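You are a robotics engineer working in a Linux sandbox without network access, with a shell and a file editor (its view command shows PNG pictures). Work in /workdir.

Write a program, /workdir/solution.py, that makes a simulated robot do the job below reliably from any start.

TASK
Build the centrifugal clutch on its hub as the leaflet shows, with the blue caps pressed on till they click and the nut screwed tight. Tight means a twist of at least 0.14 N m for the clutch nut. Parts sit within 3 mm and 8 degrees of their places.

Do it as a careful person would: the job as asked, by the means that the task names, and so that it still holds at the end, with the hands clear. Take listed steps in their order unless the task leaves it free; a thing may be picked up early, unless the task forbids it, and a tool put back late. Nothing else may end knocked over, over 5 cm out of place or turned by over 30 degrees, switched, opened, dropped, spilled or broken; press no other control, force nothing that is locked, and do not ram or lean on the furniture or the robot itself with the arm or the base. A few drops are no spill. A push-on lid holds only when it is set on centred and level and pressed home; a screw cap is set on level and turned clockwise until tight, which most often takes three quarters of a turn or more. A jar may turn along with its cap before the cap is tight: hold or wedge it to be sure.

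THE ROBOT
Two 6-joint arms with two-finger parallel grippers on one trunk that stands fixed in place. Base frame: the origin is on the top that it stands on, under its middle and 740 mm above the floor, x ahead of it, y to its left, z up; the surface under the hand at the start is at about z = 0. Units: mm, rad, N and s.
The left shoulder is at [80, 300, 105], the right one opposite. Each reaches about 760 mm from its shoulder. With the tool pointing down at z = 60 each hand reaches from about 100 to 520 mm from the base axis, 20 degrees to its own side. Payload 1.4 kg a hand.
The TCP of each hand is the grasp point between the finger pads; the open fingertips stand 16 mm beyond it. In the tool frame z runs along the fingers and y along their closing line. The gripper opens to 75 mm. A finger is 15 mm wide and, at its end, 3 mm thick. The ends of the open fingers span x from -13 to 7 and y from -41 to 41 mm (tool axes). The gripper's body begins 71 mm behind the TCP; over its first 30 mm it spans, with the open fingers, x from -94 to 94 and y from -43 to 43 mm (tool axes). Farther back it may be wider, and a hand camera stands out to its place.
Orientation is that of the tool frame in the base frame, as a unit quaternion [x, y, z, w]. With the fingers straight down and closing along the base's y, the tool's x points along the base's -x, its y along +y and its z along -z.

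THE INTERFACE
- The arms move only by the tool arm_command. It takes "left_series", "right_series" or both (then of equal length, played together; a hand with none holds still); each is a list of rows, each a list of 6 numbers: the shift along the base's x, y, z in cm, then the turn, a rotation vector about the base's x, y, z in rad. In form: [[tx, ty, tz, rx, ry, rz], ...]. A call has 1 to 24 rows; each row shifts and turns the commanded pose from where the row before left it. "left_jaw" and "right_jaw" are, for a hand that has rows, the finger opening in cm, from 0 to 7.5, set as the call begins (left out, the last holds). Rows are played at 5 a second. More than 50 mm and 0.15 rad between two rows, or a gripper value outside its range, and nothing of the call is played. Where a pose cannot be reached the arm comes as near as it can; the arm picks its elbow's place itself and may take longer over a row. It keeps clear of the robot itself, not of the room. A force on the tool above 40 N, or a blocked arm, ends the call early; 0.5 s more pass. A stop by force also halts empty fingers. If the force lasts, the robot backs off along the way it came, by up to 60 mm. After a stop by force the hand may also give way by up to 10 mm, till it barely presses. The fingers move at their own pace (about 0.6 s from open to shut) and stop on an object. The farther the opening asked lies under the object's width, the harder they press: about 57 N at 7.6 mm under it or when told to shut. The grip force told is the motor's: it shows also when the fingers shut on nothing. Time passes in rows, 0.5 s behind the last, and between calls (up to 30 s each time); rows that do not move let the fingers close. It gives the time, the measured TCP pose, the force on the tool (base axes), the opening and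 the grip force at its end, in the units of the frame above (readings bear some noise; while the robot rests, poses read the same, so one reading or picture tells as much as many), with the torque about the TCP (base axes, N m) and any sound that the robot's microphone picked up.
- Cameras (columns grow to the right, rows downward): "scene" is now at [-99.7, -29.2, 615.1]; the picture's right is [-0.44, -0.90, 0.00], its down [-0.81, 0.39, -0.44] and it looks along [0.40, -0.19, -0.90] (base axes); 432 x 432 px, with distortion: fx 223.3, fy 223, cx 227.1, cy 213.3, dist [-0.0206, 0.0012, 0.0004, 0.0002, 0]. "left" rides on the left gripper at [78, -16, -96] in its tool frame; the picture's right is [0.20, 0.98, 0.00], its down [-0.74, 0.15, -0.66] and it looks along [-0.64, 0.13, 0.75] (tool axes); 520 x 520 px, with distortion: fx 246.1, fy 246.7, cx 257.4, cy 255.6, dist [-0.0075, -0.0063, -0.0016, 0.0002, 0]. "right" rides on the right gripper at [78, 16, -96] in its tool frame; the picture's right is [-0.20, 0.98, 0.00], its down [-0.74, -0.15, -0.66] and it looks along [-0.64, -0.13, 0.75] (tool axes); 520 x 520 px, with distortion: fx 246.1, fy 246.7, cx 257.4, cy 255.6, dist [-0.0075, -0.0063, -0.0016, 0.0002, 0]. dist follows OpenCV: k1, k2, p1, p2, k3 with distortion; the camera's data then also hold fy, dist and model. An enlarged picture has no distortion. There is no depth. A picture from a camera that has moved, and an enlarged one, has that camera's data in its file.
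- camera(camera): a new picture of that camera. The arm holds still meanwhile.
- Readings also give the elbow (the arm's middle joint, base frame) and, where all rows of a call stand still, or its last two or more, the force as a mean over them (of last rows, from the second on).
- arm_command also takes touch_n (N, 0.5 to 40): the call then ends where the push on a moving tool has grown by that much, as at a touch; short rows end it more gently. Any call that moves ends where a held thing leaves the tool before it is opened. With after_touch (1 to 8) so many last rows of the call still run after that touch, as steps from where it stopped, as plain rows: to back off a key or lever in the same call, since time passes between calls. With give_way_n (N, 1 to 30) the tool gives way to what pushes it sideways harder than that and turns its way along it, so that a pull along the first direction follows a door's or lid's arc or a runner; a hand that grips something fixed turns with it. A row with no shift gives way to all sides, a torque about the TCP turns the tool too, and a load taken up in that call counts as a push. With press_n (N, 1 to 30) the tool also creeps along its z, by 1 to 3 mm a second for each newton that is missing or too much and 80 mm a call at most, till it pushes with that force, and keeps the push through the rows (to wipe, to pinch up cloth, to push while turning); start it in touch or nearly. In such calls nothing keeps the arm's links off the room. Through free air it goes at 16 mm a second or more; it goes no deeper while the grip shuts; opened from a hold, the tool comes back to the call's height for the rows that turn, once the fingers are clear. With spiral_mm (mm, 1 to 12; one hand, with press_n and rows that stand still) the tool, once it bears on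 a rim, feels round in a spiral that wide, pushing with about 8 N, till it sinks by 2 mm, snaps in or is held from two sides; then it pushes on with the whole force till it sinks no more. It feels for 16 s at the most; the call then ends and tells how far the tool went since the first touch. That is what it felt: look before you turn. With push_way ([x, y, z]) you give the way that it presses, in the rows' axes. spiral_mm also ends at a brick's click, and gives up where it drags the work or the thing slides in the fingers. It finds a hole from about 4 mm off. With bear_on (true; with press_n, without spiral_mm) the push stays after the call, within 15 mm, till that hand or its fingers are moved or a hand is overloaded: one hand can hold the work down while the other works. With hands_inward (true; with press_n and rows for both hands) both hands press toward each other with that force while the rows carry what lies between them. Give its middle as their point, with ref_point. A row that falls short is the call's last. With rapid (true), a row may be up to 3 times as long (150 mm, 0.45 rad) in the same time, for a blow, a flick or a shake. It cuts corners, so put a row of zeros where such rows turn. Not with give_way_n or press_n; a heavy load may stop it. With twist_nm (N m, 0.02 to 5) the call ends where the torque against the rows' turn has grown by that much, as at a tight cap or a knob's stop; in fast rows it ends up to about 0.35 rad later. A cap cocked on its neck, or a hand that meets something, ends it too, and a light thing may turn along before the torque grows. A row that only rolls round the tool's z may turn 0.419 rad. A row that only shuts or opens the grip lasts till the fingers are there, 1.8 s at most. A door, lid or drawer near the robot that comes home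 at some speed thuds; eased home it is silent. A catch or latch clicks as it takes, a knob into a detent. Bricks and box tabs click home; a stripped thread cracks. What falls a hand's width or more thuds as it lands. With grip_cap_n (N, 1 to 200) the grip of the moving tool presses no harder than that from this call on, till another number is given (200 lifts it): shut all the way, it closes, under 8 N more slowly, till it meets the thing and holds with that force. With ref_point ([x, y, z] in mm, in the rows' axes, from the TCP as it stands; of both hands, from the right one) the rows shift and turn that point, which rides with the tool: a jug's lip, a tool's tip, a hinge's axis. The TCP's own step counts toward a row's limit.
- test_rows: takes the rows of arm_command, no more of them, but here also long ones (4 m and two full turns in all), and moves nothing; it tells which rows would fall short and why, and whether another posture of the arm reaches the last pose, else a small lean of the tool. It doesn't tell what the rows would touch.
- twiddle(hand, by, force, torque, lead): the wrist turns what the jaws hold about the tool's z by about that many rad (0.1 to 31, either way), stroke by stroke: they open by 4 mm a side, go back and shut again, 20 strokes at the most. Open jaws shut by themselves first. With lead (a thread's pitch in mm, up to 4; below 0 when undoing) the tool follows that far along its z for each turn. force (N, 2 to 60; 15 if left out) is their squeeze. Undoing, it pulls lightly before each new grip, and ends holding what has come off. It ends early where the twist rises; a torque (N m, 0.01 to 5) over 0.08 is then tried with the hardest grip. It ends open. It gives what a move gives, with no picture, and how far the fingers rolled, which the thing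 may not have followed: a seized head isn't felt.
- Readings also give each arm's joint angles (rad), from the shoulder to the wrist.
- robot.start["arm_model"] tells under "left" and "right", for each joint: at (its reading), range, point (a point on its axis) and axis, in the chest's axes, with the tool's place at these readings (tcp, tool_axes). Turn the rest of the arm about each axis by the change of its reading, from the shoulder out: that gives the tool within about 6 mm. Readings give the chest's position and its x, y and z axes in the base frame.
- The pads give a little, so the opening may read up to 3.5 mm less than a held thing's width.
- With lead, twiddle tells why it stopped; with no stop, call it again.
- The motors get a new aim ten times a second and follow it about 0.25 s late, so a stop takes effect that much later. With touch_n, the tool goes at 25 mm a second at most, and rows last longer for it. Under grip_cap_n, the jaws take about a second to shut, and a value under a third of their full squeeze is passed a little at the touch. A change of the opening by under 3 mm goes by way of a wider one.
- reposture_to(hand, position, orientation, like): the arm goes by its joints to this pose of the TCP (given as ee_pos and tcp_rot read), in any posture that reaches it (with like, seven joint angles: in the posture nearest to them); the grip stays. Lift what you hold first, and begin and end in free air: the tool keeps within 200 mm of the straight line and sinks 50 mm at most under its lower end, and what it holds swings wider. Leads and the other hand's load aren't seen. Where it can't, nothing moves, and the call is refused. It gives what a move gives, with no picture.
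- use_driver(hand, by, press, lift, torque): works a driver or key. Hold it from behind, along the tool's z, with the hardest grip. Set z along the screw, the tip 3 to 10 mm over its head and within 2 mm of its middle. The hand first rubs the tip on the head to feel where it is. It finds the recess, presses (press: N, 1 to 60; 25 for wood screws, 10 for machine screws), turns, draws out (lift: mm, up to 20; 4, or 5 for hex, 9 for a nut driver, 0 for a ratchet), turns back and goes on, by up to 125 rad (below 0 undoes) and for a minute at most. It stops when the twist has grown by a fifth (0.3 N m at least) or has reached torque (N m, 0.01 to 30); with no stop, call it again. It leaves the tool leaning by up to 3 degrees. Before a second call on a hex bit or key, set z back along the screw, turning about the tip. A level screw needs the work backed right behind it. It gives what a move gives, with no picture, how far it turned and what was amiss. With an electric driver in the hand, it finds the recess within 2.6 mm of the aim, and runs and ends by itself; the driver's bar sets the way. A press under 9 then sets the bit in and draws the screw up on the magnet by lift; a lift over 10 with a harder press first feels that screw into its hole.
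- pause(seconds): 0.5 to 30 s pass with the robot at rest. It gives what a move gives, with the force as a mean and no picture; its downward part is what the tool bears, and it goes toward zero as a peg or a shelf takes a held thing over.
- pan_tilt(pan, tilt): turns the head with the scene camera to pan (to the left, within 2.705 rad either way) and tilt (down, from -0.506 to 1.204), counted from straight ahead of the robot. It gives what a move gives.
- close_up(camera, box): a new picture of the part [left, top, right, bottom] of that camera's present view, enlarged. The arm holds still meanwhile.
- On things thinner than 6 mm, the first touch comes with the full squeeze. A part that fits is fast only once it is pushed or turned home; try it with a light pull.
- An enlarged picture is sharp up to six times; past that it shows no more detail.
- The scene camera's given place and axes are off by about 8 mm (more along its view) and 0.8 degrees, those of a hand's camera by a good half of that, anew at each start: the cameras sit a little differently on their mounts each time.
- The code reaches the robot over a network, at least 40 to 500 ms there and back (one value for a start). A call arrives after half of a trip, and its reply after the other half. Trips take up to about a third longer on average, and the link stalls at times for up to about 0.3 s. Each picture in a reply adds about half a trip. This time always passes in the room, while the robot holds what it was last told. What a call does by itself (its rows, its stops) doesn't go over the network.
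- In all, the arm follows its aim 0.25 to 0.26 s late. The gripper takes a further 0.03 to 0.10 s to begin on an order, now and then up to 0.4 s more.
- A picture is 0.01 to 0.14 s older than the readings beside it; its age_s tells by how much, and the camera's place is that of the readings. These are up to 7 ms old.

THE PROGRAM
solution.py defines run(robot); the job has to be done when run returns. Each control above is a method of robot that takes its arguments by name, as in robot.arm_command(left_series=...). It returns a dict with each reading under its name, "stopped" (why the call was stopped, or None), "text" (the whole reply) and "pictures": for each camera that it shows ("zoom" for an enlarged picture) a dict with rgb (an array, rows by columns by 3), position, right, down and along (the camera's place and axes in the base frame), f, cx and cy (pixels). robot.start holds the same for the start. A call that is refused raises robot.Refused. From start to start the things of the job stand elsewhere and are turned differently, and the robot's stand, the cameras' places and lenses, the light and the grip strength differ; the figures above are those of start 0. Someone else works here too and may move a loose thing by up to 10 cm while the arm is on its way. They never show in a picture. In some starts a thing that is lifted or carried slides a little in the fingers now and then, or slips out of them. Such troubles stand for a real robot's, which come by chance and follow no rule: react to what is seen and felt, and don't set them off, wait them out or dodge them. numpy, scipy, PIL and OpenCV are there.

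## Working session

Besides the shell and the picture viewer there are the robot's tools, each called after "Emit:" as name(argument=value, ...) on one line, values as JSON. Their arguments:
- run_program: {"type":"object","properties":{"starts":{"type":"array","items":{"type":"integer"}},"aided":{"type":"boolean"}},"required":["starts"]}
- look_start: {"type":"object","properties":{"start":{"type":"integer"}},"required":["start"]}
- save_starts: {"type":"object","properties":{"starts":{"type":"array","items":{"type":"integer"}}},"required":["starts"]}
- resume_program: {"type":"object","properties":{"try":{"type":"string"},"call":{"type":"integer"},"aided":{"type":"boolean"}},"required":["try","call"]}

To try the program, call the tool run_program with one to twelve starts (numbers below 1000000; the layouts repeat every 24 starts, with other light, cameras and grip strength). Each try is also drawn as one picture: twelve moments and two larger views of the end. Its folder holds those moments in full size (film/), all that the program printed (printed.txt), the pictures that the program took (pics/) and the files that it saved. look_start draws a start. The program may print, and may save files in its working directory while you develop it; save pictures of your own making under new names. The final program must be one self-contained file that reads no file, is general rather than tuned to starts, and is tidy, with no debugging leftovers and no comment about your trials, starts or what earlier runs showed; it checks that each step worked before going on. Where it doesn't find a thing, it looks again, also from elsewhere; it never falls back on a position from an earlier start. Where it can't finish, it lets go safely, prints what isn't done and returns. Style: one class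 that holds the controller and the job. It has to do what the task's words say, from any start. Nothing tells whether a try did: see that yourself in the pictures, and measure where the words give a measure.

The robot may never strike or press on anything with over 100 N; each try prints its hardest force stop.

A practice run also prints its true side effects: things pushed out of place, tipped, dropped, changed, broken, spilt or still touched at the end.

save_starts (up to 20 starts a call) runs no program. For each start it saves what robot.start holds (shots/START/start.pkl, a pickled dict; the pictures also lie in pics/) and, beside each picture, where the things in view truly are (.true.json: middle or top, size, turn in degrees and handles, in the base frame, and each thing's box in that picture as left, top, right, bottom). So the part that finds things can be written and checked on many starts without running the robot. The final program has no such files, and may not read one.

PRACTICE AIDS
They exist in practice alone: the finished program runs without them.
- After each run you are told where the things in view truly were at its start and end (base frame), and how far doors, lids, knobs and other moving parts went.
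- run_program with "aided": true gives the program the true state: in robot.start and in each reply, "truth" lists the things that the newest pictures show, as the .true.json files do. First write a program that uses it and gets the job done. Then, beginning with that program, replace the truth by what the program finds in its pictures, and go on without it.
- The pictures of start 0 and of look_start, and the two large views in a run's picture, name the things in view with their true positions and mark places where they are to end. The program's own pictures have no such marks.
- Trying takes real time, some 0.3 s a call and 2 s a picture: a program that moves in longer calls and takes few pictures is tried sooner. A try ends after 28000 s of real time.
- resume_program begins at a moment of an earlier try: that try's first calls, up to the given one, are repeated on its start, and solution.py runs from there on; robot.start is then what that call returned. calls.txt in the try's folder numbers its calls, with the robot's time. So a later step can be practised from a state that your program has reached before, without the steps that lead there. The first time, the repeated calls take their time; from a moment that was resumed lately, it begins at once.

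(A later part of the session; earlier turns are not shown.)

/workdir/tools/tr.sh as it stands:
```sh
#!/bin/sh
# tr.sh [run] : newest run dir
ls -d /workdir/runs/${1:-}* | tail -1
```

Emit:
run_program(starts=[97,109,110,111,112,113,114,116,119,123,129])

```text
start 97: the program ran to its end; ended at 789 s after 531 calls; force stops 0; side effects: none; picture: runs/047_start97/film.png
truly, at the start (base frame, mm): rubber damper middle [490.0, 273.0, 7.0], turned -43.0 degrees; clutch shoe middle [446.0, 13.0, 8.0], turned -15.0 degrees; rubber damper middle [346.0, 141.0, 15.0], turned -12.0 degrees; clutch shoe middle [462.0, -85.0, 8.0], turned 162.0 degrees; bronze pivot bush middle [89.0, 133.0, 8.0], turned 68.0 degrees; rubber damper middle [437.0, 255.0, 7.0], turned -130.0 degrees; clutch shoe middle [129.0, 13.0, 8.0], turned -135.0 degrees; side plate middle [234.0, -325.0, 6.0], turned -159.0 degrees; needle bearing middle [292.0, -126.0, 24.0], turned 54.0 degrees; sprocket drum middle [411.0, -319.0, 24.0], turned -8.0 degrees; thrust washer middle [354.0, 241.0, 11.0], turned -88.0 degrees; blue retaining cap middle [438.0, 174.0, 5.0], turned 81.0 degrees; blue retaining cap middle [496.0, 235.0, 5.0], turned -71.0 degrees; clutch nut middle [273.0, -52.0, 8.0], turned 117.0 degrees; thick head washer middle [345.0, -543.0, 19.0], turned -90.0 degrees; cylinder head middle [445.0, -555.0, 12.0], turned -90.0 degrees
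truly, at the end (base frame, mm): rubber damper middle [490.0, 273.0, 7.0], turned -43.0 degrees; clutch shoe middle [446.0, 13.0, 8.0], turned -15.0 degrees; rubber damper middle [346.0, 141.0, 15.0], turned -12.0 degrees; clutch shoe middle [462.0, -85.0, 8.0], turned 162.0 degrees; rubber damper middle [437.0, 255.0, 7.0], turned -130.0 degrees; clutch shoe middle [129.0, 13.0, 8.0], turned -135.0 degrees; side plate middle [234.0, -325.0, 6.0], turned -159.0 degrees; needle bearing middle [292.0, -126.0, 24.0], turned 54.0 degrees; sprocket drum middle [411.0, -319.0, 24.0], turned -8.0 degrees; thrust washer middle [354.0, 241.0, 11.0], turned -88.0 degrees; blue retaining cap middle [438.0, 174.0, 5.0], turned 81.0 degrees; blue retaining cap middle [496.0, 235.0, 5.0], turned -71.0 degrees; clutch nut middle [273.0, -52.0, 8.0], turned 117.0 degrees; gasket set carton middle [675.0, -430.0, 55.0], turned -94.0 degrees; clutch leaflet middle [629.0, 70.0, 133.0], turned -90.0 degrees; copper head gasket middle [258.0, -560.0, 18.0], turned -90.0 degrees
Trying again: the bush is not where it was seen.
Trying again: no bush is to be seen.
Trying again: the right arm does not get to its goal.
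Trying again: no bush is to be seen.

start 109: the program ran to its end; ended at 857 s after 624 calls; force stops 0; side effects: none; picture: runs/047_start109/film.png
truly, at the start (base frame, mm): clutch shoe middle [173.0, -92.0, 8.0], turned -63.0 degrees; clutch shoe middle [435.0, -104.0, 8.0], turned 68.0 degrees; clutch shoe middle [393.0, -209.0, 8.0], turned -109.0 degrees; side plate middle [228.0, -382.0, 6.0], turned 23.0 degrees; needle bearing middle [128.0, 25.0, 24.0], turned -89.0 degrees; sprocket drum middle [434.0, -425.0, 24.0], turned -10.0 degrees; thrust washer middle [325.0, 107.0, 11.0], turned -125.0 degrees; blue retaining cap middle [305.0, 186.0, 14.0], turned -32.0 degrees; blue retaining cap middle [490.0, 238.0, 5.0], turned -26.0 degrees; blue retaining cap middle [276.0, 329.0, 5.0], turned 18.0 degrees; clutch nut middle [213.0, 126.0, 17.0], turned -92.0 degrees; hand cleaner tin middle [665.0, 320.0, 50.0], turned -100.0 degrees; clutch leaflet middle [607.0, -102.0, 133.0], turned -90.0 degrees; rusty recoil spring middle [570.0, 570.0, 7.0], turned -90.0 degrees; scrap tray middle [170.0, 565.0, 14.0], turned -90.0 degrees; gasket set carton middle [675.0, -580.0, 55.0], turned -94.0 degrees
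truly, at the end (base frame, mm): sprocket drum middle [310.0, -80.0, 65.0], turned 105.0 degrees; thrust washer middle [310.0, -80.0, 91.0], turned 110.0 degrees; blue retaining cap middle [319.0, -116.0, 63.0], turned 121.0 degrees; blue retaining cap middle [274.0, -70.0, 64.0], turned 177.0 degrees; blue retaining cap middle [337.0, -54.0, 64.0], turned 52.0 degrees; clutch nut middle [310.0, -80.0, 100.0], turned 53.0 degrees

start 110: the program ran to its end; ended at 417 s after 371 calls; force stops 0; side effects: cl shoe1 is still touched; picture: runs/047_start110/film.png
truly, at the start (base frame, mm): clutch shoe middle [414.0, 273.0, 8.0], turned 75.0 degrees; clutch shoe middle [47.0, 158.0, 8.0], turned -113.0 degrees; clutch shoe middle [357.0, 138.0, 8.0], turned 29.0 degrees; side plate middle [150.0, 45.0, 6.0], turned 101.0 degrees; needle bearing middle [449.0, 204.0, 24.0], turned -51.0 degrees; sprocket drum middle [373.0, 22.0, 24.0], turned 87.0 degrees; thrust washer middle [267.0, 517.0, 11.0], turned -68.0 degrees; clutch nut middle [379.0, 395.0, 8.0], turned -108.0 degrees; cylinder head middle [395.0, -305.0, 12.0], turned -90.0 degrees; thick head washer middle [295.0, -293.0, 19.0], turned -90.0 degrees; thick head washer middle [295.0, -341.0, 19.0], turned -90.0 degrees; finned cylinder middle [395.0, -422.0, 28.0], turned -90.0 degrees; thick head washer middle [295.0, -389.0, 19.0], turned -90.0 degrees; clutch leaflet middle [579.0, 320.0, 133.0], turned -90.0 degrees; copper head gasket middle [208.0, -310.0, 18.0], turned -90.0 degrees; green base gasket middle [207.0, -420.0, 18.0], turned -90.0 degrees
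truly, at the end (base frame, mm): clutch shoe middle [230.0, 307.0, 47.0], turned 150.0 degrees; clutch shoe middle [66.0, 149.0, 35.0], turned -109.0 degrees; rubber damper middle [233.0, 294.0, 46.0], turned 20.0 degrees; clutch shoe middle [263.0, 353.0, 47.0], turned 30.0 degrees; side plate middle [150.0, 45.0, 6.0], turned 101.0 degrees; needle bearing middle [449.0, 204.0, 24.0], turned -51.0 degrees; sprocket drum middle [373.0, 22.0, 24.0], turned 87.0 degrees; blue retaining cap middle [31.0, 477.0, 5.0], turned 147.0 degrees; clutch nut middle [379.0, 395.0, 8.0], turned -108.0 degrees
Trying again: the left arm does not get to its goal.
Trying again: the left arm does not get to its goal.
Trying again: the left arm does not get to its goal.
Trying again: the left arm does not get to its goal.

start 111: the program ran to its end; ended at 1365 s after 772 calls; force stops 1, the hardest at 43 N; side effects: none; picture: runs/047_start111/film.png
truly, at the start (base frame, mm): bronze pivot bush middle [413.0, 94.0, 8.0], turned -87.0 degrees; clutch shoe middle [126.0, -81.0, 8.0], turned -119.0 degrees; rubber damper middle [308.0, 346.0, 7.0], turned -132.0 degrees; clutch shoe middle [377.0, -224.0, 8.0], turned 84.0 degrees; rubber damper middle [343.0, -134.0, 7.0], turned 159.0 degrees; clutch shoe middle [478.0, -119.0, 8.0], turned 88.0 degrees; side plate middle [276.0, -305.0, 6.0], turned -176.0 degrees; needle bearing middle [227.0, -11.0, 24.0], turned -13.0 degrees; sprocket drum middle [497.0, -327.0, 24.0], turned 95.0 degrees; thrust washer middle [252.0, 162.0, 11.0], turned -69.0 degrees; blue retaining cap middle [397.0, 356.0, 5.0], turned 136.0 degrees; clutch nut middle [134.0, 153.0, 8.0], turned -116.0 degrees; hand cleaner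 tin middle [665.0, 370.0, 50.0], turned -100.0 degrees; clutch leaflet middle [629.0, -30.0, 133.0], turned -90.0 degrees; gasket set carton middle [675.0, -530.0, 55.0], turned -94.0 degrees; cylinder head middle [445.0, -655.0, 12.0], turned -90.0 degrees
truly, at the end (base frame, mm): bronze pivot bush middle [337.0, -4.0, 47.0], turned -102.0 degrees; rubber damper middle [301.0, 7.0, 46.0], turned 166.0 degrees; sprocket drum middle [311.0, -30.0, 65.0], turned -136.0 degrees; thrust washer middle [310.0, -30.0, 91.0], turned 144.0 degrees; blue retaining cap middle [337.0, -4.0, 63.0], turned -171.0 degrees; clutch nut middle [310.0, -30.0, 100.0], turned -119.0 degrees
Trying again: the left arm was stopped: stopped in row 2 (left hand): the force on the tool passed its limit at 43 N (the readings are from after the stop); the commanded pose is now the measured one.
Trying again: the right hand does not find the hub.
Trying again: the nut does not get tight.

start 112: the program ran to its end; ended at 1155 s after 1000 calls; force stops 0; side effects: none; picture: runs/047_start112/film.png
truly, at the start (base frame, mm): bronze pivot bush middle [258.0, 152.0, 17.0], turned 111.0 degrees; rubber damper middle [427.0, 115.0, 7.0], turned 151.0 degrees; clutch shoe middle [178.0, -266.0, 8.0], turned -84.0 degrees; bronze pivot bush middle [146.0, 235.0, 8.0], turned 43.0 degrees; rubber damper middle [329.0, -269.0, 7.0], turned 115.0 degrees; clutch shoe middle [188.0, 10.0, 8.0], turned 126.0 degrees; bronze pivot bush middle [302.0, 159.0, 17.0], turned -165.0 degrees; clutch shoe middle [471.0, 27.0, 8.0], turned 82.0 degrees; side plate middle [297.0, -422.0, 6.0], turned 37.0 degrees; needle bearing middle [324.0, 102.0, 33.0], turned -123.0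 degrees; sprocket drum middle [453.0, -476.0, 24.0], turned -167.0 degrees; thrust washer middle [272.0, 42.0, 15.0], turned -88.0 degrees; blue retaining cap middle [333.0, 289.0, 5.0], turned -120.0 degrees; blue retaining cap middle [496.0, 143.0, 5.0], turned -123.0 degrees; blue retaining cap middle [438.0, -133.0, 5.0], turned -73.0 degrees; clutch nut middle [467.0, -69.0, 8.0], turned -172.0 degrees
truly, at the end (base frame, mm): clutch shoe middle [337.0, -149.0, 47.0], turned -89.0 degrees; clutch shoe middle [313.0, -98.0, 47.0], turned 29.0 degrees; clutch shoe middle [280.0, -143.0, 47.0], turned 150.0 degrees; side plate middle [310.0, -130.0, 61.0], turned 150.0 degrees; needle bearing middle [310.0, -130.0, 65.0], turned 21.0 degrees; sprocket drum middle [170.0, 13.0, 29.0], turned -61.0 degrees; thrust washer middle [272.0, 42.0, 15.0], turned -88.0 degrees; blue retaining cap middle [337.0, -104.0, 63.0], turned -109.0 degrees; clutch nut middle [467.0, -69.0, 8.0], turned -172.0 degrees; thick head washer middle [345.0, -743.0, 19.0], turned -90.0 degrees; cylinder head middle [445.0, -755.0, 12.0], turned -90.0 degrees; gasket set carton middle [675.0, -630.0, 55.0], turned -94.0 degrees; copper head gasket middle [258.0, -760.0, 18.0], turned -90.0 degrees; thick head washer middle [345.0, -791.0, 19.0], turned -90.0 degrees; clutch leaflet middle [623.0, -79.0, 133.0], turned -90.0 degrees
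Trying again: the left arm cannot hold the damper level over its seat.
Trying again: the right hand does not find the hub.
Trying again: no drum is to be seen.
Trying again: no drum is to be seen.

start 113: the program ran to its end; ended at 957 s after 627 calls; force stops 0; side effects: none; picture: runs/047_start113/film.png
truly, at the start (base frame, mm): clutch shoe middle [197.0, -229.0, 8.0], turned -29.0 degrees; bronze pivot bush middle [241.0, 313.0, 8.0], turned -2.0 degrees; clutch shoe middle [190.0, -75.0, 8.0], turned -64.0 degrees; clutch shoe middle [195.0, -457.0, 8.0], turned -62.0 degrees; side plate middle [310.0, -442.0, 6.0], turned 80.0 degrees; needle bearing middle [428.0, -102.0, 24.0], turned -38.0 degrees; sprocket drum middle [448.0, -280.0, 24.0], turned -179.0 degrees; thrust washer middle [341.0, 54.0, 11.0], turned -93.0 degrees; blue retaining cap middle [413.0, -181.0, 5.0], turned 147.0 degrees; blue retaining cap middle [444.0, 81.0, 5.0], turned 86.0 degrees; clutch nut middle [476.0, -179.0, 8.0], turned 6.0 degrees; hand cleaner tin middle [665.0, 270.0, 50.0], turned -100.0 degrees; clutch leaflet middle [619.0, -108.0, 133.0], turned -89.0 degrees; rusty recoil spring middle [570.0, 520.0, 7.0], turned -90.0 degrees; scrap tray middle [170.0, 515.0, 14.0], turned -90.0 degrees; gasket set carton middle [675.0, -630.0, 55.0], turned -94.0 degrees
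truly, at the end (base frame, mm): bronze pivot bush middle [337.0, -104.0, 47.0], turned -105.0 degrees; rubber damper middle [283.0, -156.0, 46.0], turned 148.0 degrees; clutch shoe middle [281.0, -143.0, 47.0], turned 150.0 degrees; rubber damper middle [301.0, -93.0, 46.0], turned -145.0 degrees; clutch shoe middle [337.0, -149.0, 47.0], turned -91.0 degrees; rubber damper middle [346.0, -141.0, 46.0], turned -136.0 degrees; clutch shoe middle [313.0, -97.0, 47.0], turned 30.0 degrees; side plate middle [310.0, -130.0, 61.0], turned 150.0 degrees; sprocket drum middle [311.0, -130.0, 65.0], turned -105.0 degrees; thrust washer middle [311.0, -130.0, 91.0], turned -40.0 degrees; blue retaining cap middle [337.0, -104.0, 63.0], turned 151.0 degrees; blue retaining cap middle [274.0, -120.0, 63.0], turned 158.0 degrees; blue retaining cap middle [319.0, -166.0, 63.0], turned -16.0 degrees; clutch nut middle [310.0, -130.0, 100.0], turned 48.0 degrees

start 114: the program ran to its end; ended at 700 s after 570 calls; force stops 0; side effects: none; picture: runs/047_start114/film.png
truly, at the start (base frame, mm): clutch shoe middle [277.0, 32.0, 8.0], turned -29.0 degrees; rubber damper middle [427.0, 117.0, 7.0], turned 65.0 degrees; clutch shoe middle [118.0, 40.0, 8.0], turned -19.0 degrees; bronze pivot bush middle [293.0, 284.0, 8.0], turned -114.0 degrees; clutch shoe middle [374.0, 13.0, 8.0], turned 92.0 degrees; side plate middle [89.0, -110.0, 6.0], turned -162.0 degrees; needle bearing middle [444.0, 174.0, 24.0], turned 108.0 degrees; sprocket drum middle [356.0, -132.0, 24.0], turned 67.0 degrees; thrust washer middle [259.0, 373.0, 11.0], turned -86.0 degrees; blue retaining cap middle [449.0, 442.0, 5.0], turned -15.0 degrees; clutch nut middle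 [418.0, 240.0, 8.0], turned 17.0 degrees; thick head washer middle [345.0, -443.0, 19.0], turned -90.0 degrees; cylinder head middle [445.0, -455.0, 12.0], turned -90.0 degrees; thick head washer middle [345.0, -491.0, 19.0], turned -90.0 degrees; copper head gasket middle [258.0, -460.0, 18.0], turned -90.0 degrees; clutch leaflet middle [619.0, 188.0, 133.0], turned -90.0 degrees
truly, at the end (base frame, mm): rubber damper middle [283.0, 144.0, 46.0], turned 66.0 degrees; bronze pivot bush middle [274.0, 180.0, 47.0], turned 150.0 degrees; needle bearing middle [310.0, 170.0, 65.0], turned 70.0 degrees; sprocket drum middle [309.0, 171.0, 65.0], turned 104.0 degrees; thrust washer middle [311.0, 170.0, 91.0], turned -132.0 degrees; blue retaining cap middle [319.0, 134.0, 63.0], turned -90.0 degrees; clutch nut middle [310.0, 170.0, 100.0], turned 100.0 degrees

start 116: the program ran to its end; ended at 801 s after 617 calls; force stops 0; side effects: none; picture: runs/047_start116/film.png
truly, at the start (base frame, mm): bronze pivot bush middle [416.0, 331.0, 8.0], turned -140.0 degrees; clutch shoe middle [332.0, -189.0, 8.0], turned -1.0 degrees; clutch shoe middle [440.0, 170.0, 8.0], turned -147.0 degrees; bronze pivot bush middle [439.0, -74.0, 8.0], turned 36.0 degrees; clutch shoe middle [172.0, -63.0, 8.0], turned -179.0 degrees; side plate middle [177.0, -206.0, 6.0], turned -21.0 degrees; needle bearing middle [154.0, 172.0, 24.0], turned 74.0 degrees; sprocket drum middle [419.0, -356.0, 24.0], turned 98.0 degrees; thrust washer middle [294.0, 175.0, 15.0], turned -91.0 degrees; blue retaining cap middle [400.0, -130.0, 5.0], turned -26.0 degrees; blue retaining cap middle [356.0, 200.0, 14.0], turned -49.0 degrees; clutch nut middle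 [242.0, 68.0, 8.0], turned 84.0 degrees; hand cleaner tin middle [665.0, 370.0, 50.0], turned -100.0 degrees; clutch leaflet middle [605.0, 51.0, 133.0], turned -89.0 degrees; gasket set carton middle [675.0, -530.0, 55.0], turned -94.0 degrees; cylinder head middle [445.0, -655.0, 12.0], turned -90.0 degrees
truly, at the end (base frame, mm): bronze pivot bush middle [337.0, -3.0, 47.0], turned 170.0 degrees; clutch shoe middle [280.0, -43.0, 47.0], turned 150.0 degrees; needle bearing middle [310.0, -30.0, 65.0], turned 49.0 degrees; sprocket drum middle [309.0, -31.0, 65.0], turned -166.0 degrees; thrust washer middle [310.0, -30.0, 91.0], turned -94.0 degrees; blue retaining cap middle [319.0, -66.0, 63.0], turned -87.0 degrees; clutch nut middle [310.0, -30.0, 100.0], turned 177.0 degrees

start 119: the program ran to its end; ended at 1454 s after 1000 calls; force stops 0; side effects: none; picture: runs/047_start119/film.png
truly, at the start (base frame, mm): bronze pivot bush middle [218.0, 209.0, 17.0], turned -169.0 degrees; clutch shoe middle [153.0, -255.0, 8.0], turned 88.0 degrees; rubber damper middle [397.0, 143.0, 6.0], turned -91.0 degrees; clutch shoe middle [267.0, -342.0, 8.0], turned 106.0 degrees; bronze pivot bush middle [310.0, 295.0, 8.0], turned 149.0 degrees; rubber damper middle [418.0, -122.0, 7.0], turned -86.0 degrees; clutch shoe middle [358.0, -338.0, 8.0], turned 78.0 degrees; side plate middle [132.0, -459.0, 6.0], turned 29.0 degrees; needle bearing middle [283.0, 240.0, 11.0], turned 0.0 degrees; sprocket drum middle [433.0, -523.0, 24.0], turned -151.0 degrees; thrust washer middle [293.0, 76.0, 15.0], turned -74.0 degrees; blue retaining cap middle [182.0, -135.0, 5.0], turned 180.0 degrees; blue retaining cap middle [178.0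, -90.0, 5.0], turned -64.0 degrees; clutch nut middle [446.0, 240.0, 8.0], turned 28.0 degrees; clutch leaflet middle [613.0, -125.0, 133.0], turned -91.0 degrees; hand cleaner tin middle [665.0, 270.0, 50.0], turned -100.0 degrees
truly, at the end (base frame, mm): clutch shoe middle [314.0, -98.0, 47.0], turned 29.0 degrees; side plate middle [310.0, -130.0, 61.0], turned 30.0 degrees; needle bearing middle [310.0, -130.0, 65.0], turned 45.0 degrees; sprocket drum middle [310.0, -130.0, 65.0], turned -46.0 degrees; thrust washer middle [309.0, -130.0, 91.0], turned -27.0 degrees; blue retaining cap middle [337.0, -104.0, 64.0], turned -101.0 degrees; clutch nut middle [310.0, -130.0, 108.0], turned -160.0 degrees; clutch leaflet middle [613.0, -125.0, 133.0], turned -91.0 degrees
Trying again: no hand can take a shoe.
Trying again: the fingers do not get round the shoe.
Trying again: the fingers do not get round the shoe.
Trying again: the fingers do not get round the bearing.
Trying again: no hand can take a bearing.
Trying again: the right hand does not find the hub.
Trying again: the right hand does not find the hub.

start 123: the program ran to its end; ended at 908 s after 678 calls; force stops 0; side effects: none; picture: runs/047_start123/film.png
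truly, at the start (base frame, mm): bronze pivot bush middle [469.0, 302.0, 8.0], turned -119.0 degrees; clutch shoe middle [161.0, 61.0, 8.0], turned -128.0 degrees; bronze pivot bush middle [377.0, 289.0, 8.0], turned 11.0 degrees; clutch shoe middle [439.0, 219.0, 8.0], turned -52.0 degrees; bronze pivot bush middle [359.0, 116.0, 16.0], turned 139.0 degrees; clutch shoe middle [400.0, 19.0, 8.0], turned 89.0 degrees; side plate middle [146.0, -103.0, 6.0], turned -102.0 degrees; needle bearing middle [319.0, 576.0, 24.0], turned -157.0 degrees; sprocket drum middle [458.0, -172.0, 24.0], turned 43.0 degrees; thrust washer middle [333.0, 348.0, 11.0], turned -112.0 degrees; blue retaining cap middle [430.0, 354.0, 5.0], turned -75.0 degrees; blue retaining cap middle [309.0, 402.0, 14.0], turned -84.0 degrees; clutch nut middle [486.0, 437.0, 8.0], turned -46.0 degrees; thick head washer middle [345.0, -443.0, 19.0], turned -90.0 degrees; cylinder head middle [445.0, -455.0, 12.0], turned -90.0 degrees; thick head washer middle [345.0, -491.0, 19.0], turned -90.0 degrees
truly, at the end (base frame, mm): clutch shoe middle [336.0, 151.0, 47.0], turned -90.0 degrees; clutch shoe middle [313.0, 202.0, 47.0], turned 27.0 degrees; clutch shoe middle [280.0, 157.0, 47.0], turned 150.0 degrees; side plate middle [311.0, 170.0, 61.0], turned -90.0 degrees; needle bearing middle [310.0, 170.0, 65.0], turned 77.0 degrees; sprocket drum middle [310.0, 170.0, 65.0], turned 134.0 degrees; thrust washer middle [310.0, 170.0, 91.0], turned 170.0 degrees; blue retaining cap middle [274.0, 180.0, 63.0], turned 163.0 degrees; blue retaining cap middle [319.0, 134.0, 63.0], turned -121.0 degrees; clutch nut middle [310.0, 170.0, 100.0], turned -80.0 degrees
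Trying again: the cap is not where it was seen.
Trying again: the right arm does not get to its goal.

start 129: the program ran to its end; ended at 1065 s after 739 calls; force stops 0; side effects: none; picture: runs/047_start129/film.png
truly, at the start (base frame, mm): rubber damper middle [411.0, 148.0, 7.0], turned 27.0 degrees; clutch shoe middle [444.0, -29.0, 8.0], turned 7.0 degrees; bronze pivot bush middle [468.0, 144.0, 8.0], turned -96.0 degrees; rubber damper middle [250.0, 419.0, 6.0], turned -176.0 degrees; clutch shoe middle [260.0, -73.0, 8.0], turned -53.0 degrees; clutch shoe middle [352.0, -77.0, 8.0], turned 19.0 degrees; side plate middle [157.0, -189.0, 6.0], turned 77.0 degrees; needle bearing middle [225.0, 134.0, 24.0], turned -80.0 degrees; sprocket drum middle [393.0, -267.0, 24.0], turned 21.0 degrees; thrust washer middle [316.0, 277.0, 11.0], turned -68.0 degrees; blue retaining cap middle [510.0, 323.0, 5.0], turned -167.0 degrees; blue retaining cap middle [412.0, 83.0, 5.0], turned -101.0 degrees; clutch nut middle [192.0, 281.0, 8.0], turned 176.0 degrees; cylinder head middle [445.0, -555.0, 12.0], turned -90.0 degrees; clutch leaflet middle [602.0, 60.0, 133.0], turned -91.0 degrees; gasket set carton middle [675.0, -430.0, 55.0], turned -94.0 degrees
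truly, at the end (base frame, mm): clutch shoe middle [336.0, 51.0, 47.0], turned -90.0 degrees; clutch shoe middle [313.0, 103.0, 47.0], turned 30.0 degrees; clutch shoe middle [280.0, 57.0, 47.0], turned 149.0 degrees; side plate middle [309.0, 70.0, 61.0], turned 150.0 degrees; needle bearing middle [310.0, 70.0, 65.0], turned -85.0 degrees; sprocket drum middle [310.0, 70.0, 65.0], turned 104.0 degrees; thrust washer middle [310.0, 70.0, 91.0], turned -34.0 degrees; blue retaining cap middle [337.0, 96.0, 63.0], turned 67.0 degrees; blue retaining cap middle [274.0, 80.0, 64.0], turned 142.0 degrees; clutch nut middle [310.0, 70.0, 100.0], turned -151.0 degrees
Trying again: the bush is not where it was seen.
Trying again: the fingers do not get round the cap.
```

```bash
cd /workdir && ls && ls runs 2>/dev/null | tail -20; cat tools/sh.sh; wc -l src/*.py
```

```text
ba0.pkl
data
pics
runs
shots
solution.py
src
start0
tools
view
046_start100
046_start101
046_start102
046_start104
046_start105
046_start107
046_start108
046_start96
046_start99
047_start109
047_start110
047_start111
047_start112
047_start113
047_start114
047_start116
047_start119
047_start123
047_start129
047_start97
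#!/bin/sh
grep -v -E "^[0-9]+ (sight [0-9.]+ 0.(5[5-9]|[6789])|pick|lag|load 0.(5[89]|[6789])|settled|grip|lowered|pressed|fingers 0.[789]|jig 0.[789]|PLAN [a-z]+ [0-3]\.|stroke [0-9]+ (10|9[5-9])|TEXT arm_command heard: snap)" $(/workdir/tools/tr.sh $1)/trace.txt | awk '$2=="CK"{next} $2=="INSPECT"{printf "%s:%s%s %s %s ", $1,$3,$4,$5,$6; n=1; next} {if(n)print ""; n=0; print}' | cut -c1-600
  375 src/a_geom.py
  270 src/b_models.py
  103 src/c_arm.py
  220 src/d_survey.py
  839 src/e_job.py
 1807 total
```

```bash
cd /workdir && cat src/e_job.py | sed -n 1,420p
```

```text
# ---------------------------------------------------------------- the job

HEAD_TILT = 1.1
LEANS = range(-24, 33, 8)
NUT_GRASP = KINDS["nut"].grips[0] @ leaning(0)


class ClutchBuilder:
    """Steers the two arms by their cameras and builds the clutch."""

    def __init__(self, robot):
        self.robot = robot
        self.reading = robot.start
        self.arms = [self.new_arm(side) for side in ARM_FEET]
        self.hub = self.head = self.area = None
        self.floors, self.fixtures = [], []
        self.fitted, self.loose, self.runners_up = [], [], []
        self.mishaps, self.mirages = [], []
        self.heard = ""
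        self.unsure = False
        self.unchecked_seat = None
        self.relays = 0

    def new_arm(self, side):
        arm = Record(side=side, foot=ARM_FEET[side], error=USUAL_ERROR.copy(), doubt=np.diag(ERROR_SPREAD ** 2),
                     play=0.0, view=make_view(self.robot.start["pictures"][side]), part=None, grasp=None,
                     width=0, shut=False, resting=False, knows_hub=False)
        arm.aim = self.read_tool(arm)
        arm.mount = inv(arm.view.pose) @ arm.aim
        arm.joints = joints_for(arm.foot, arm.aim)
        return arm

    # ------------------------------------------------------------ moving

    def read_tool(self, arm):
        turn = Rotation.from_quat(self.reading[arm.side + "_tcp_rot"])
        return pose(turn.as_matrix(), self.reading[arm.side + "_ee_pos"])

    def tool(self, arm):
        return true_tool(arm, self.read_tool(arm), arm.error)

    def opening(self, arm):
        return self.reading[arm.side + "_opening"]

    def take_reading(self, arm, reading):
        """What was learnt about one posture fades as the arm leaves it."""
        self.reading, arm.resting = reading, False
        self.heard += "".join(line for line in reading["text"].splitlines() if "heard" in line)
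        joints = joints_for(arm.foot, self.read_tool(arm))
        arm.play = np.clip(arm.play - joints[0] + arm.joints[0], -BACKLASH, BACKLASH)
        kept = np.r_[np.ones(18), np.full(6, np.exp(-0.03 - norm(joints - arm.joints) / 0.8))]
        arm.error = arm.error * kept
        arm.doubt = arm.doubt * np.outer(kept, kept) + np.diag(ERROR_SPREAD ** 2 * (1.00002 - kept ** 2))
        arm.joints = joints

    def play(self, arm, aims, jaw=None, **options):
        """Command these poses, a row each. Returns False if a twist or the arm's reach ended it early."""
        if jaw is not None:
            options[arm.side + "_jaw"], arm.shut = float(np.clip(jaw, 0, 75)) / 10, jaw == 0
        for first in range(0, len(aims), 24):
            way = [arm.aim, *aims[first:first + 24]]
            rows = [np.r_[(b - a)[:3, 3] / 10, rotvec(b @ inv(a))].tolist() for a, b in zip(way, way[1:])]
            self.take_reading(arm, self.robot.arm_command(**{arm.side + "_series": rows}, **options))
            arm.aim, stopped = way[-1], self.reading["stopped"]
            if stopped or "out of reach" in self.reading["text"]:
                self.take_up_lag(arm)
                if stopped and not ("twist_nm" in options and "torque" in stopped):
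                    raise RuntimeError(f"the {arm.side} arm was stopped: {stopped}")
                return False
        return True

    def take_up_lag(self, arm):
        """Count further moves from where the hand has come to rest."""
        note("lag", step_of(inv(arm.aim) @ self.read_tool(arm)))
        arm.aim = self.read_tool(arm)

    def relax(self, arm):
        """Command the hand to where it is, so that it pushes on nothing."""
        self.play(arm, sweep(arm.foot, joints_for(arm.foot, arm.aim), arm.joints))

    def glide(self, arm, postures, **options):
        """Move through these sets of joint angles, easing into the last."""
        postures = [joints_for(arm.foot, arm.aim), *np.clip(postures, *JOINT_RANGE)]
        aims = [arm.aim] + [T for a, b in zip(postures, postures[1:]) for T in sweep(arm.foot, a, b)]
        nearly = aims[-1] @ nudge(0.25 * step_of(inv(aims[-1]) @ aims[-2]))
        return self.play(arm, aims[1:-1] + [nearly, aims[-1], aims[-1]], **options)

    def slide(self, arm, by, pace):
        """Shift the commanded pose by so much, no farther than pace in a row."""
        shares = np.r_[np.linspace(0, 1, int(norm(by) / pace) + 2)[1:], 1]
        self.play(arm, [shift(*by * share) @ arm.aim for share in shares])

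    def settle(self, arm, point, goal, within, tries=6):
        """Ease the sticking joints on till a point of the tool is at its goal."""
        for _ in range(tries):
            off = goal - apply(self.tool(arm), point)
            if norm(off * [1, 1, 0.5]) < within:
                return
            self.play(arm, [shift(*np.clip(0.8 * off, -4, 4)) @ arm.aim])

    def blocks(self, without=None):
        """Everything that stands on the floors."""
        parts = [part for part in self.loose + self.fitted if part is not without]
        return self.fixtures + [each for part in parts for each in part_blocks(part)]

    def route(self, arm, target, spare):
        """Postures that lead up, across and down to a tool pose, no higher than it takes to stay clear."""
        balls, blocks = hand_balls(self.opening(arm)), self.floors + self.blocks(arm.part)
        if arm.part:
            sort = KINDS[arm.part.name]
            load = apply(inv(arm.grasp), sort.form.edges[::5, :3])
            balls = np.r_[balls, np.c_[load, np.full(len(load), 2 + sort.sag)]]
        ends, routes = (self.tool(arm), target), []
        for height in min(T[2, 3] for T in ends) + np.arange(0, 260, 15):
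            up, down = ([joints_to_reach(arm, raised(arm, T, z, spare)) for z in
                         np.linspace(T[2, 3], max(height, T[2, 3]), int(max(height - T[2, 3], 0) / 35 + 1.99))]
                        for T in ends)
            across = np.array([true_tool(arm, tool_at(arm.foot, joints), arm.error) for joints in
                               np.linspace(up[-1], down[-1], int(norm(up[-1] - down[-1]) / 0.06) + 2)])
            room = min(clearance(across, balls, blocks).min() - 16, body_gap(arm, across, self.opening(arm)).min() / 20)
            routes.append(Record(cost=-room, postures=up[1:] + down[::-1]))
            if room > 0:
                break
        return cheapest(routes).postures

    def travel(self, arm, target, **options):
        arrived = any(self.glide(arm, self.route(arm, target, spare), **options) for spare in (0.01, 0.07, 0.15))
        lag = step_of(inv(arm.aim) @ self.read_tool(arm))
        if not arrived or norm(lag[:3]) > (28 if arm.part else 18) or norm(lag[3:]) > 6 * DEG:
            note("LAG", lag)
            self.relax(arm)
            self.mishaps.append(target)
            raise RuntimeError(f"the {arm.side} arm does not get to its goal")
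        self.take_up_lag(arm)

    def rise(self, arm, *heights):
        T = self.tool(arm)
        self.glide(arm, [joints_to_reach(arm, raised(arm, T, T[2, 3] + height)) for height in heights])

    def rest(self, but=None):
        """Lift the arms out of each other's way and out of the head's view."""
        for arm in self.arms:
            if arm is not but and not arm.resting:
                self.travel(arm, true_tool(arm, tool_at(arm.foot, REST), arm.error))
                arm.resting = True

    # ------------------------------------------------------------ looking with a hand

    def enlarge(self, camera, whole, pixels):
        """A close-up of the part of a camera's view that holds these pixels."""
        full = len(whole.rgb)
        low, high = np.clip([pixels.min(0), pixels.max(0)], 0, full)
        size = int(np.clip((high - low).max(), np.ceil(full / 6), full))
        left, top = np.clip((low + high - size) / 2, 0, full - size).astype(int).tolist()
        reply = self.robot.close_up(camera=camera, box=[left, top, left + size, top + size])
        return make_view(reply["pictures"]["zoom"])

    def hand_view(self, arm, form, T, margin):
        """A close-up of a shape at T (camera frame)."""
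        points = apply(T, form.edges[:, :3])
        pixels = project(arm.view, np.r_[points - margin * (X + Y), points + margin * (X + Y)])
        return self.enlarge(arm.side, arm.view, pixels)

    def hand(self, arm):
        """The shape of the hand and its pose before its own camera."""
        opening = self.opening(arm)
        return shape(hulls=[*both_fingers(FINGER_TIP, opening), *both_fingers(FINGER_ROOT, opening), PALM]), arm.mount

    def mask_hand(self, arm, view):
        for hull in self.hand(arm)[0].hulls:
            corners = cv2.convexHull(np.int32(project(view, apply(arm.mount, hull))))
            cv2.polylines(cv2.fillConvexPoly(view.masked, corners, 1), [corners], True, 1, int(view.f / 100) + 1)

    def find_fingers(self, arm):
        """Learn from the open fingertips how the camera sits on the hand."""
        fingers = shape(hulls=both_fingers(FINGER_TIP, self.opening(arm)))
        view = self.enlarge(arm.side, arm.view, project(arm.view, arm.mount[:3, 3]) + [[-105], [105]])
        found = locate(view, fingers, [shift(0, 0, depth) @ arm.mount for depth in range(-14, 15, 2)],
                       12, 0.5, [5, 5, 5, 0.003, 0.003, 0.003])
        trace(view, "fingers", fingers, found, arm.mount)
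        if found.score > 0.5:
            arm.mount = found.pose

    def sight(self, arm, form, where, spread, grain, others, turns, least):
        """Find a shape that should be at where, within spread, and correct the arm's error by it.

        Returns its pose, or None if it is not seen there.
        """
        read = self.read_tool(arm)

        def expected(error):
            return arm.mount @ inv(true_tool(arm, read, error)) @ where

        guess = expected(arm.error)
        slope = np.array([step_of(inv(guess) @ expected(arm.error + step)) for step in np.eye(24) * 1e-4]).T / 1e-4
        doubt = slope @ arm.doubt @ slope.T + np.diag(np.square(spread))
        vague = np.sqrt(np.linalg.eigvalsh(doubt[:3, :3])[-1])
        radius = 3 * vague + 3
        view = self.hand_view(arm, form, guess, radius)
        self.mask_hand(arm, view)
        others = [(other, guess @ inv(where) @ T) for other, T in others]
        if arm.part:
            others.append((KINDS[arm.part.name].form, arm.mount @ inv(arm.grasp)))
        depths = np.arange(-int(vague / 2.5), int(vague / 2.5) + 1) * 5
        guesses = [shift(*unit(guess[:3, 3]) * depth) @ guess @ spin(turn) for depth in depths for turn in turns]
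        leeway = 2 * doubt + np.diag([1, 1, 1, 1e-4, 1e-4, 1e-4])
        found = locate(view, form, guesses, radius, grain, leeway, others, keep=4)
        if len(turns) > 3:
            found = best(fit(view, form, found.pose @ spin(turn), leeway, 2 * grain * view.f / guess[2, 3], others) for turn in turns)
            period = len(turns) * (turns[1] - turns[0])
            found.pose = found.pose @ spin(-period * np.round(rotvec(inv(guess) @ found.pose)[2] / period))
            found = fit(view, form, found.pose, leeway, 3, others)
        trace(view, "sight %.1f" % vague, form, found, guess, others)
        if found.score < least or found.shown < 0.08:
            return None
        gain = arm.doubt @ slope.T @ np.linalg.solve(np.eye(6) + found.info @ doubt, found.info)
        arm.error = arm.error + gain @ step_of(inv(guess) @ found.pose)
        arm.doubt = arm.doubt - gain @ slope @ arm.doubt
        arm.doubt = (arm.doubt + arm.doubt.T) / 2
        return true_tool(arm, read, arm.error) @ inv(arm.mount) @ found.pose

    def built(self, base, without=None):
        return [(base, self.hub)] + [(KINDS[part.name].form, part.pose) for part in self.fitted if part is not without]

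    def sight_hub(self, arm, *covers):
        others = [(KINDS[part.name].form, part.pose) for part in (*self.fitted, *covers)]
        spread = [0.1, 0.1, 0.2, 0.002, 0.002, 0.002]
        turns, least = ([0], 0.45) if arm.knows_hub else (np.array([-3, 0, 3]) * DEG, 0.62)
        if self.sight(arm, HUB, self.hub, spread, 1.5, others, turns, least) is None:
            arm.doubt, arm.knows_hub = np.diag(ERROR_SPREAD ** 2), False
            raise RuntimeError(f"the {arm.side} hand does not find the hub")
        arm.knows_hub = True

    def sight_part(self, arm, part, spread, any_turn=False):
        """Measure the pose of a part that should be within spread of where it was. Returns whether it is seen."""
        sort, folds = KINDS[part.name], len(KINDS[part.name].turns)
        any_turn = any_turn and 1 < folds < ROUND and upright(part)
        turns = (fractions(60 // folds | 1, 1) - 0.5) * 2 * np.pi / folds if any_turn else [0]
        yaw = 0.3 if any_turn else 1e-3 if folds == ROUND else 0.05
        lean = 0.03 if upright(part) and part.name != "washer" else 0.1
        spread = [spread, spread, min(spread, 3) if upright(part) else spread, lean, lean, yaw]
        least = 0.38 if part.name == "damper" else 0.48  # black rubber has faint edges
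        seen = self.sight(arm, sort.form, part.pose, spread, sort.grain, self.built(SPINDLE, part), turns, least)
        if seen is not None:
            part.pose = seen
        return seen is not None

    def is_reversed(self, arm, cap):
        """Whether from near by a cap has its closed end the other way round. If so, its pose is put right."""
        guess, flip = arm.mount @ inv(self.tool(arm)) @ cap.pose, pose(rot(X * np.pi), KINDS["cap"].height * Z)
        view = self.hand_view(arm, CAP, guess, 11)
        self.mask_hand(arm, view)
        kept, flipped = (locate(view, CAP, [T], 11, 0.4, [1, 1, 1, 0.03, 0.03, 1e-3]) for T in (guess, guess @ flip))
        note("ends", kept.score, flipped.score)
        if flipped.score < max(kept.score + 0.06, 0.65):
            return False
        cap.pose, cap.merit, cap.by_hand = cap.pose @ flip, flipped.score, True
        return True

    def sight_load(self, arm):
        """Measure how the part sits between the fingers."""
        sort, guess = KINDS[arm.part.name], arm.mount @ inv(arm.grasp)
        self.check_grip(arm)
        view = self.hand_view(arm, sort.form, guess, 6)
        yaw = 1e-3 if len(sort.turns) == ROUND else 0.05
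        spread, hand = [2, 2, 2, 0.03, 0.03, yaw], [self.hand(arm)]
        found = locate(view, sort.form, [guess], 7, sort.grain, spread, hand)
        if found.score < 0.65:
            pivot = arm.mount @ shift(-2, 0, 10)
            turns = [0] if len(sort.turns) == ROUND else range(-12, 13, 4)
            guesses = [pivot @ pose(rot(np.array([0, nod, turn]) * DEG)) @ inv(pivot) @ guess
                       for nod in range(-20, 21, 5) for turn in turns]
            again = locate(view, sort.form, guesses, 7, sort.grain, spread, hand, keep=6)
            found = again if again.score > found.score + 0.08 else found
        trace(view, "load", sort.form, found, guess, [self.hand(arm)])
        if found.score < 0.45:
            raise RuntimeError(f"the {arm.part.name} does not sit right in the fingers")
        arm.grasp = inv(found.pose) @ arm.mount

    def look_at(self, arm, point):
        """Bring a hand to where its camera sees a point, a little from the side and from as near as is safe."""
        eye = inv(arm.mount)[:3, 3]
        poses = np.array([shift(*point) @ turn @ pose(leaning(lean * DEG)) @ shift(*-eye - far * GAZE)
                          for far in (220, 270, 330, 400, 480) for lean in range(-20, 51, 10) for turn in turns_of(18)])
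        rays = riding(poses, eye[None]) - point
        blocks = self.floors + self.blocks()
        costs = self.pose_costs(arm, poses, self.opening(arm), 10) + norm(rays[:, 0]) / 100
        costs += 3 * np.abs(np.arccos(unit(rays)[:, 0, 2]) - 25 * DEG)
        costs += 9 * (clearance(poses, hand_balls(self.opening(arm)), blocks) < 35)
        costs += 3 * (gaps(point + rays * np.linspace(0.1, 1, 16)[:, None], blocks).min(1) < 0)
        self.rest(but=arm)
        self.travel(arm, poses[costs.argmin()])

    def take_over(self, arm):
        """Make room for an arm, and let it learn its error from the hub if it has not yet."""
        self.rest(but=arm)
        if not arm.knows_hub:
            self.look_at(arm, apply(self.hub, DISC_TOP * Z))
            self.sight_hub(arm)

    def nearest_arm(self, point):
        return min(self.arms, key=lambda arm: norm(arm.foot - point))

    # ------------------------------------------------------------ finding the jig and the parts

    def whole_view(self, camera):
        return make_view(self.robot.camera(camera=camera)["pictures"][camera])

    def tiled_view(self, camera, whole, points, stride):
        """A sharp picture of these points, put together from close-ups so many pixels apart."""
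        pixels = project(whole, apply(inv(whole.pose), points))
        pixels = pixels[in_picture(whole, pixels)]
        if not len(pixels):
            raise RuntimeError(f"the {camera} camera does not see the bench")
        corners = np.unique((pixels - pixels.min(0)) // stride, axis=0) * stride + pixels.min(0)
        return stitch(whole, [self.enlarge(camera, whole, corner + [[-3], [stride + 3]]) for corner in corners])

    def find_hub(self):
        """Turn the head to the hub, and learn from the jig how the head's camera truly stands over the bench."""
        self.rest()
        for pan in (0, -0.6, 0.6, -1.2, 1.2):
            self.robot.pan_tilt(pan=pan, tilt=HEAD_TILT)
            near = red_middle(self.whole_view("scene"))
            if near is None:
                continue
            self.robot.pan_tilt(pan=float(heading(near + 400 * X)), tilt=HEAD_TILT)
            around = np.mgrid[-360:361:30, -360:361:30, 0:1].reshape(3, -1).T
            view = self.tiled_view("scene", self.whole_view("scene"), near + around[norm(around) < 360], 100)
            found = find_jig(view, near)
            trace(view, "jig", JIG, found, found.pose)
            if found.score > 0.6:
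                self.hub = on_bench(view.pose @ found.pose)
                self.head = view.pose = self.hub @ inv(found.pose)
                scenery = scenery_blocks(find_leaflet(view, self.hub), self.hub)
                self.area = work_area(self.hub, scenery)
                self.floors, self.fixtures = jig_blocks(self.hub)
                self.fixtures += scenery
                return True
        raise RuntimeError("the hub is nowhere to be seen")

    def free_seats(self, name):
        taken = [part.seat for part in self.fitted if part.name == name]
        return [seat for seat in range(len(STEPS[name].seats)) if seat not in taken]

    def bench_colour(self, whole):
        bare = self.area[gaps(self.area, self.floors[1:]) > 10]
        pixels = project(whole, apply(inv(whole.pose), bare))
        pixels = np.r_[pixels[in_sight(whole, bare, self.blocks())], [whole.lens[:2, 2]]]
        return np.median(sample(whole.smooth, pixels[None])[0], 0)

    def rank(self, parts):
        """Of each kind, believe in as many of these parts as the clutch still lacks."""
        self.loose, self.runners_up = [], []
        for part in apart(parts):
            lacking = len(self.free_seats(part.name)) > sum(each.name == part.name for each in self.loose)
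            (self.loose if lacking else self.runners_up).append(part)

    def remember(self, name, T, merit):
        self.rank(self.loose + self.runners_up + [Record(name=name, pose=T, merit=merit, by_hand=merit > SURE)])

    def forget(self, part):
        self.loose, self.runners_up = ([each for each in parts if each is not part] for parts in (self.loose, self.runners_up))

    def doubts(self, part):
        """How often a hand has looked at this part in vain."""
        return sum(each.name == part.name and overlap(part, each) for each in self.mirages)

    def survey(self):
        """Look for all loose parts with the head. Returns which points of the work area it sees."""
        self.rest()
        whole = self.whole_view("scene")
        whole.pose = self.head
        wanted = {name: len(self.free_seats(name)) for name in STEPS if self.free_seats(name)}
        view = self.tiled_view("scene", whole, self.area, 66)
        found = find_parts(view, wanted, self.area, self.floors, self.built(JIG), self.bench_colour(whole))
        for part in found:
            part.by_hand, part.merit = False, part.merit - 0.15 * self.doubts(part)
        self.rank(found + [part for part in self.loose if part.by_hand])
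        show(view, self.loose + self.runners_up, self.loose)
        return in_sight(whole, self.area, self.blocks())

    def survey_by_hand(self, name, point):
        """The same for one kind of part, with a hand's camera and round a point. It may also lie on the clutch."""
        arm = min(self.arms, key=lambda arm: norm(arm.foot - point) + 60 * arm.resting)
        self.take_over(arm)
        self.look_at(arm, point)
        whole, patch = self.whole_view(arm.side), norm(self.area - point) < 170
        whole.pose = self.tool(arm) @ inv(arm.mount)
        view = self.tiled_view(arm.side, whole, self.area[patch], 200)
        self.mask_hand(arm, whole)
        self.mask_hand(arm, view)
        clutch = solid_blocks(SPINDLE, self.hub) + [each for part in self.fitted for each in part_blocks(part)]
        floors = self.floors + [each for each in clutch if each[3] >= 14]
        built, bench = self.built(JIG), self.bench_colour(whole)
        found = find_parts(view, {name: len(STEPS[name].seats)}, self.area[patch], floors, built, bench)
        seats = apply(self.hub, riding(np.array(STEPS[name].seats), KINDS[name].middle[None])[:, 0])
        likeliest, found = [part for part in found if norm(seats - middle(part)).min() > 12][:3], []
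        for part in likeliest:
            T = inv(whole.pose) @ part.pose
            close = stitch(whole, [self.hand_view(arm, KINDS[name].form, T, 12)])
            self.mask_hand(arm, close)
            again = apart(match_part(close, name, project(close, apply(T, KINDS[name].middle)), floors, built, bench))
            note(None, close, part, again)
            found += [Record(name=name, pose=each.pose, merit=max(each.merit, part.merit), by_hand=True)
                      for each in again[:1]]
        if not any(part.merit > SURE for part in found):
            self.mishaps.append(self.tool(arm))
        self.rank(found + [part for part in self.loose + self.runners_up if part.name != name or all(
            norm(middle(part) - middle(each)) > 20 for each in found if each.merit > SURE)])
        show(view, self.loose + self.runners_up, self.loose)
        return patch & in_sight(whole, self.area, self.blocks())

    def seek(self, name):
        """Loose parts of a kind that are known for sure. Till there is one, a hand looks at what is
        doubtful or tipped, the head looks again, and then the hands look where it is least well seen."""
        chances = np.exp(-(norm(self.area - self.hub[:3, 3]) / 400) ** 2)
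        seen = self.survey() if self.unsure else None
        for least in [SURE] * 14 + [*np.linspace(SURE, LIKELY, 8)]:
```

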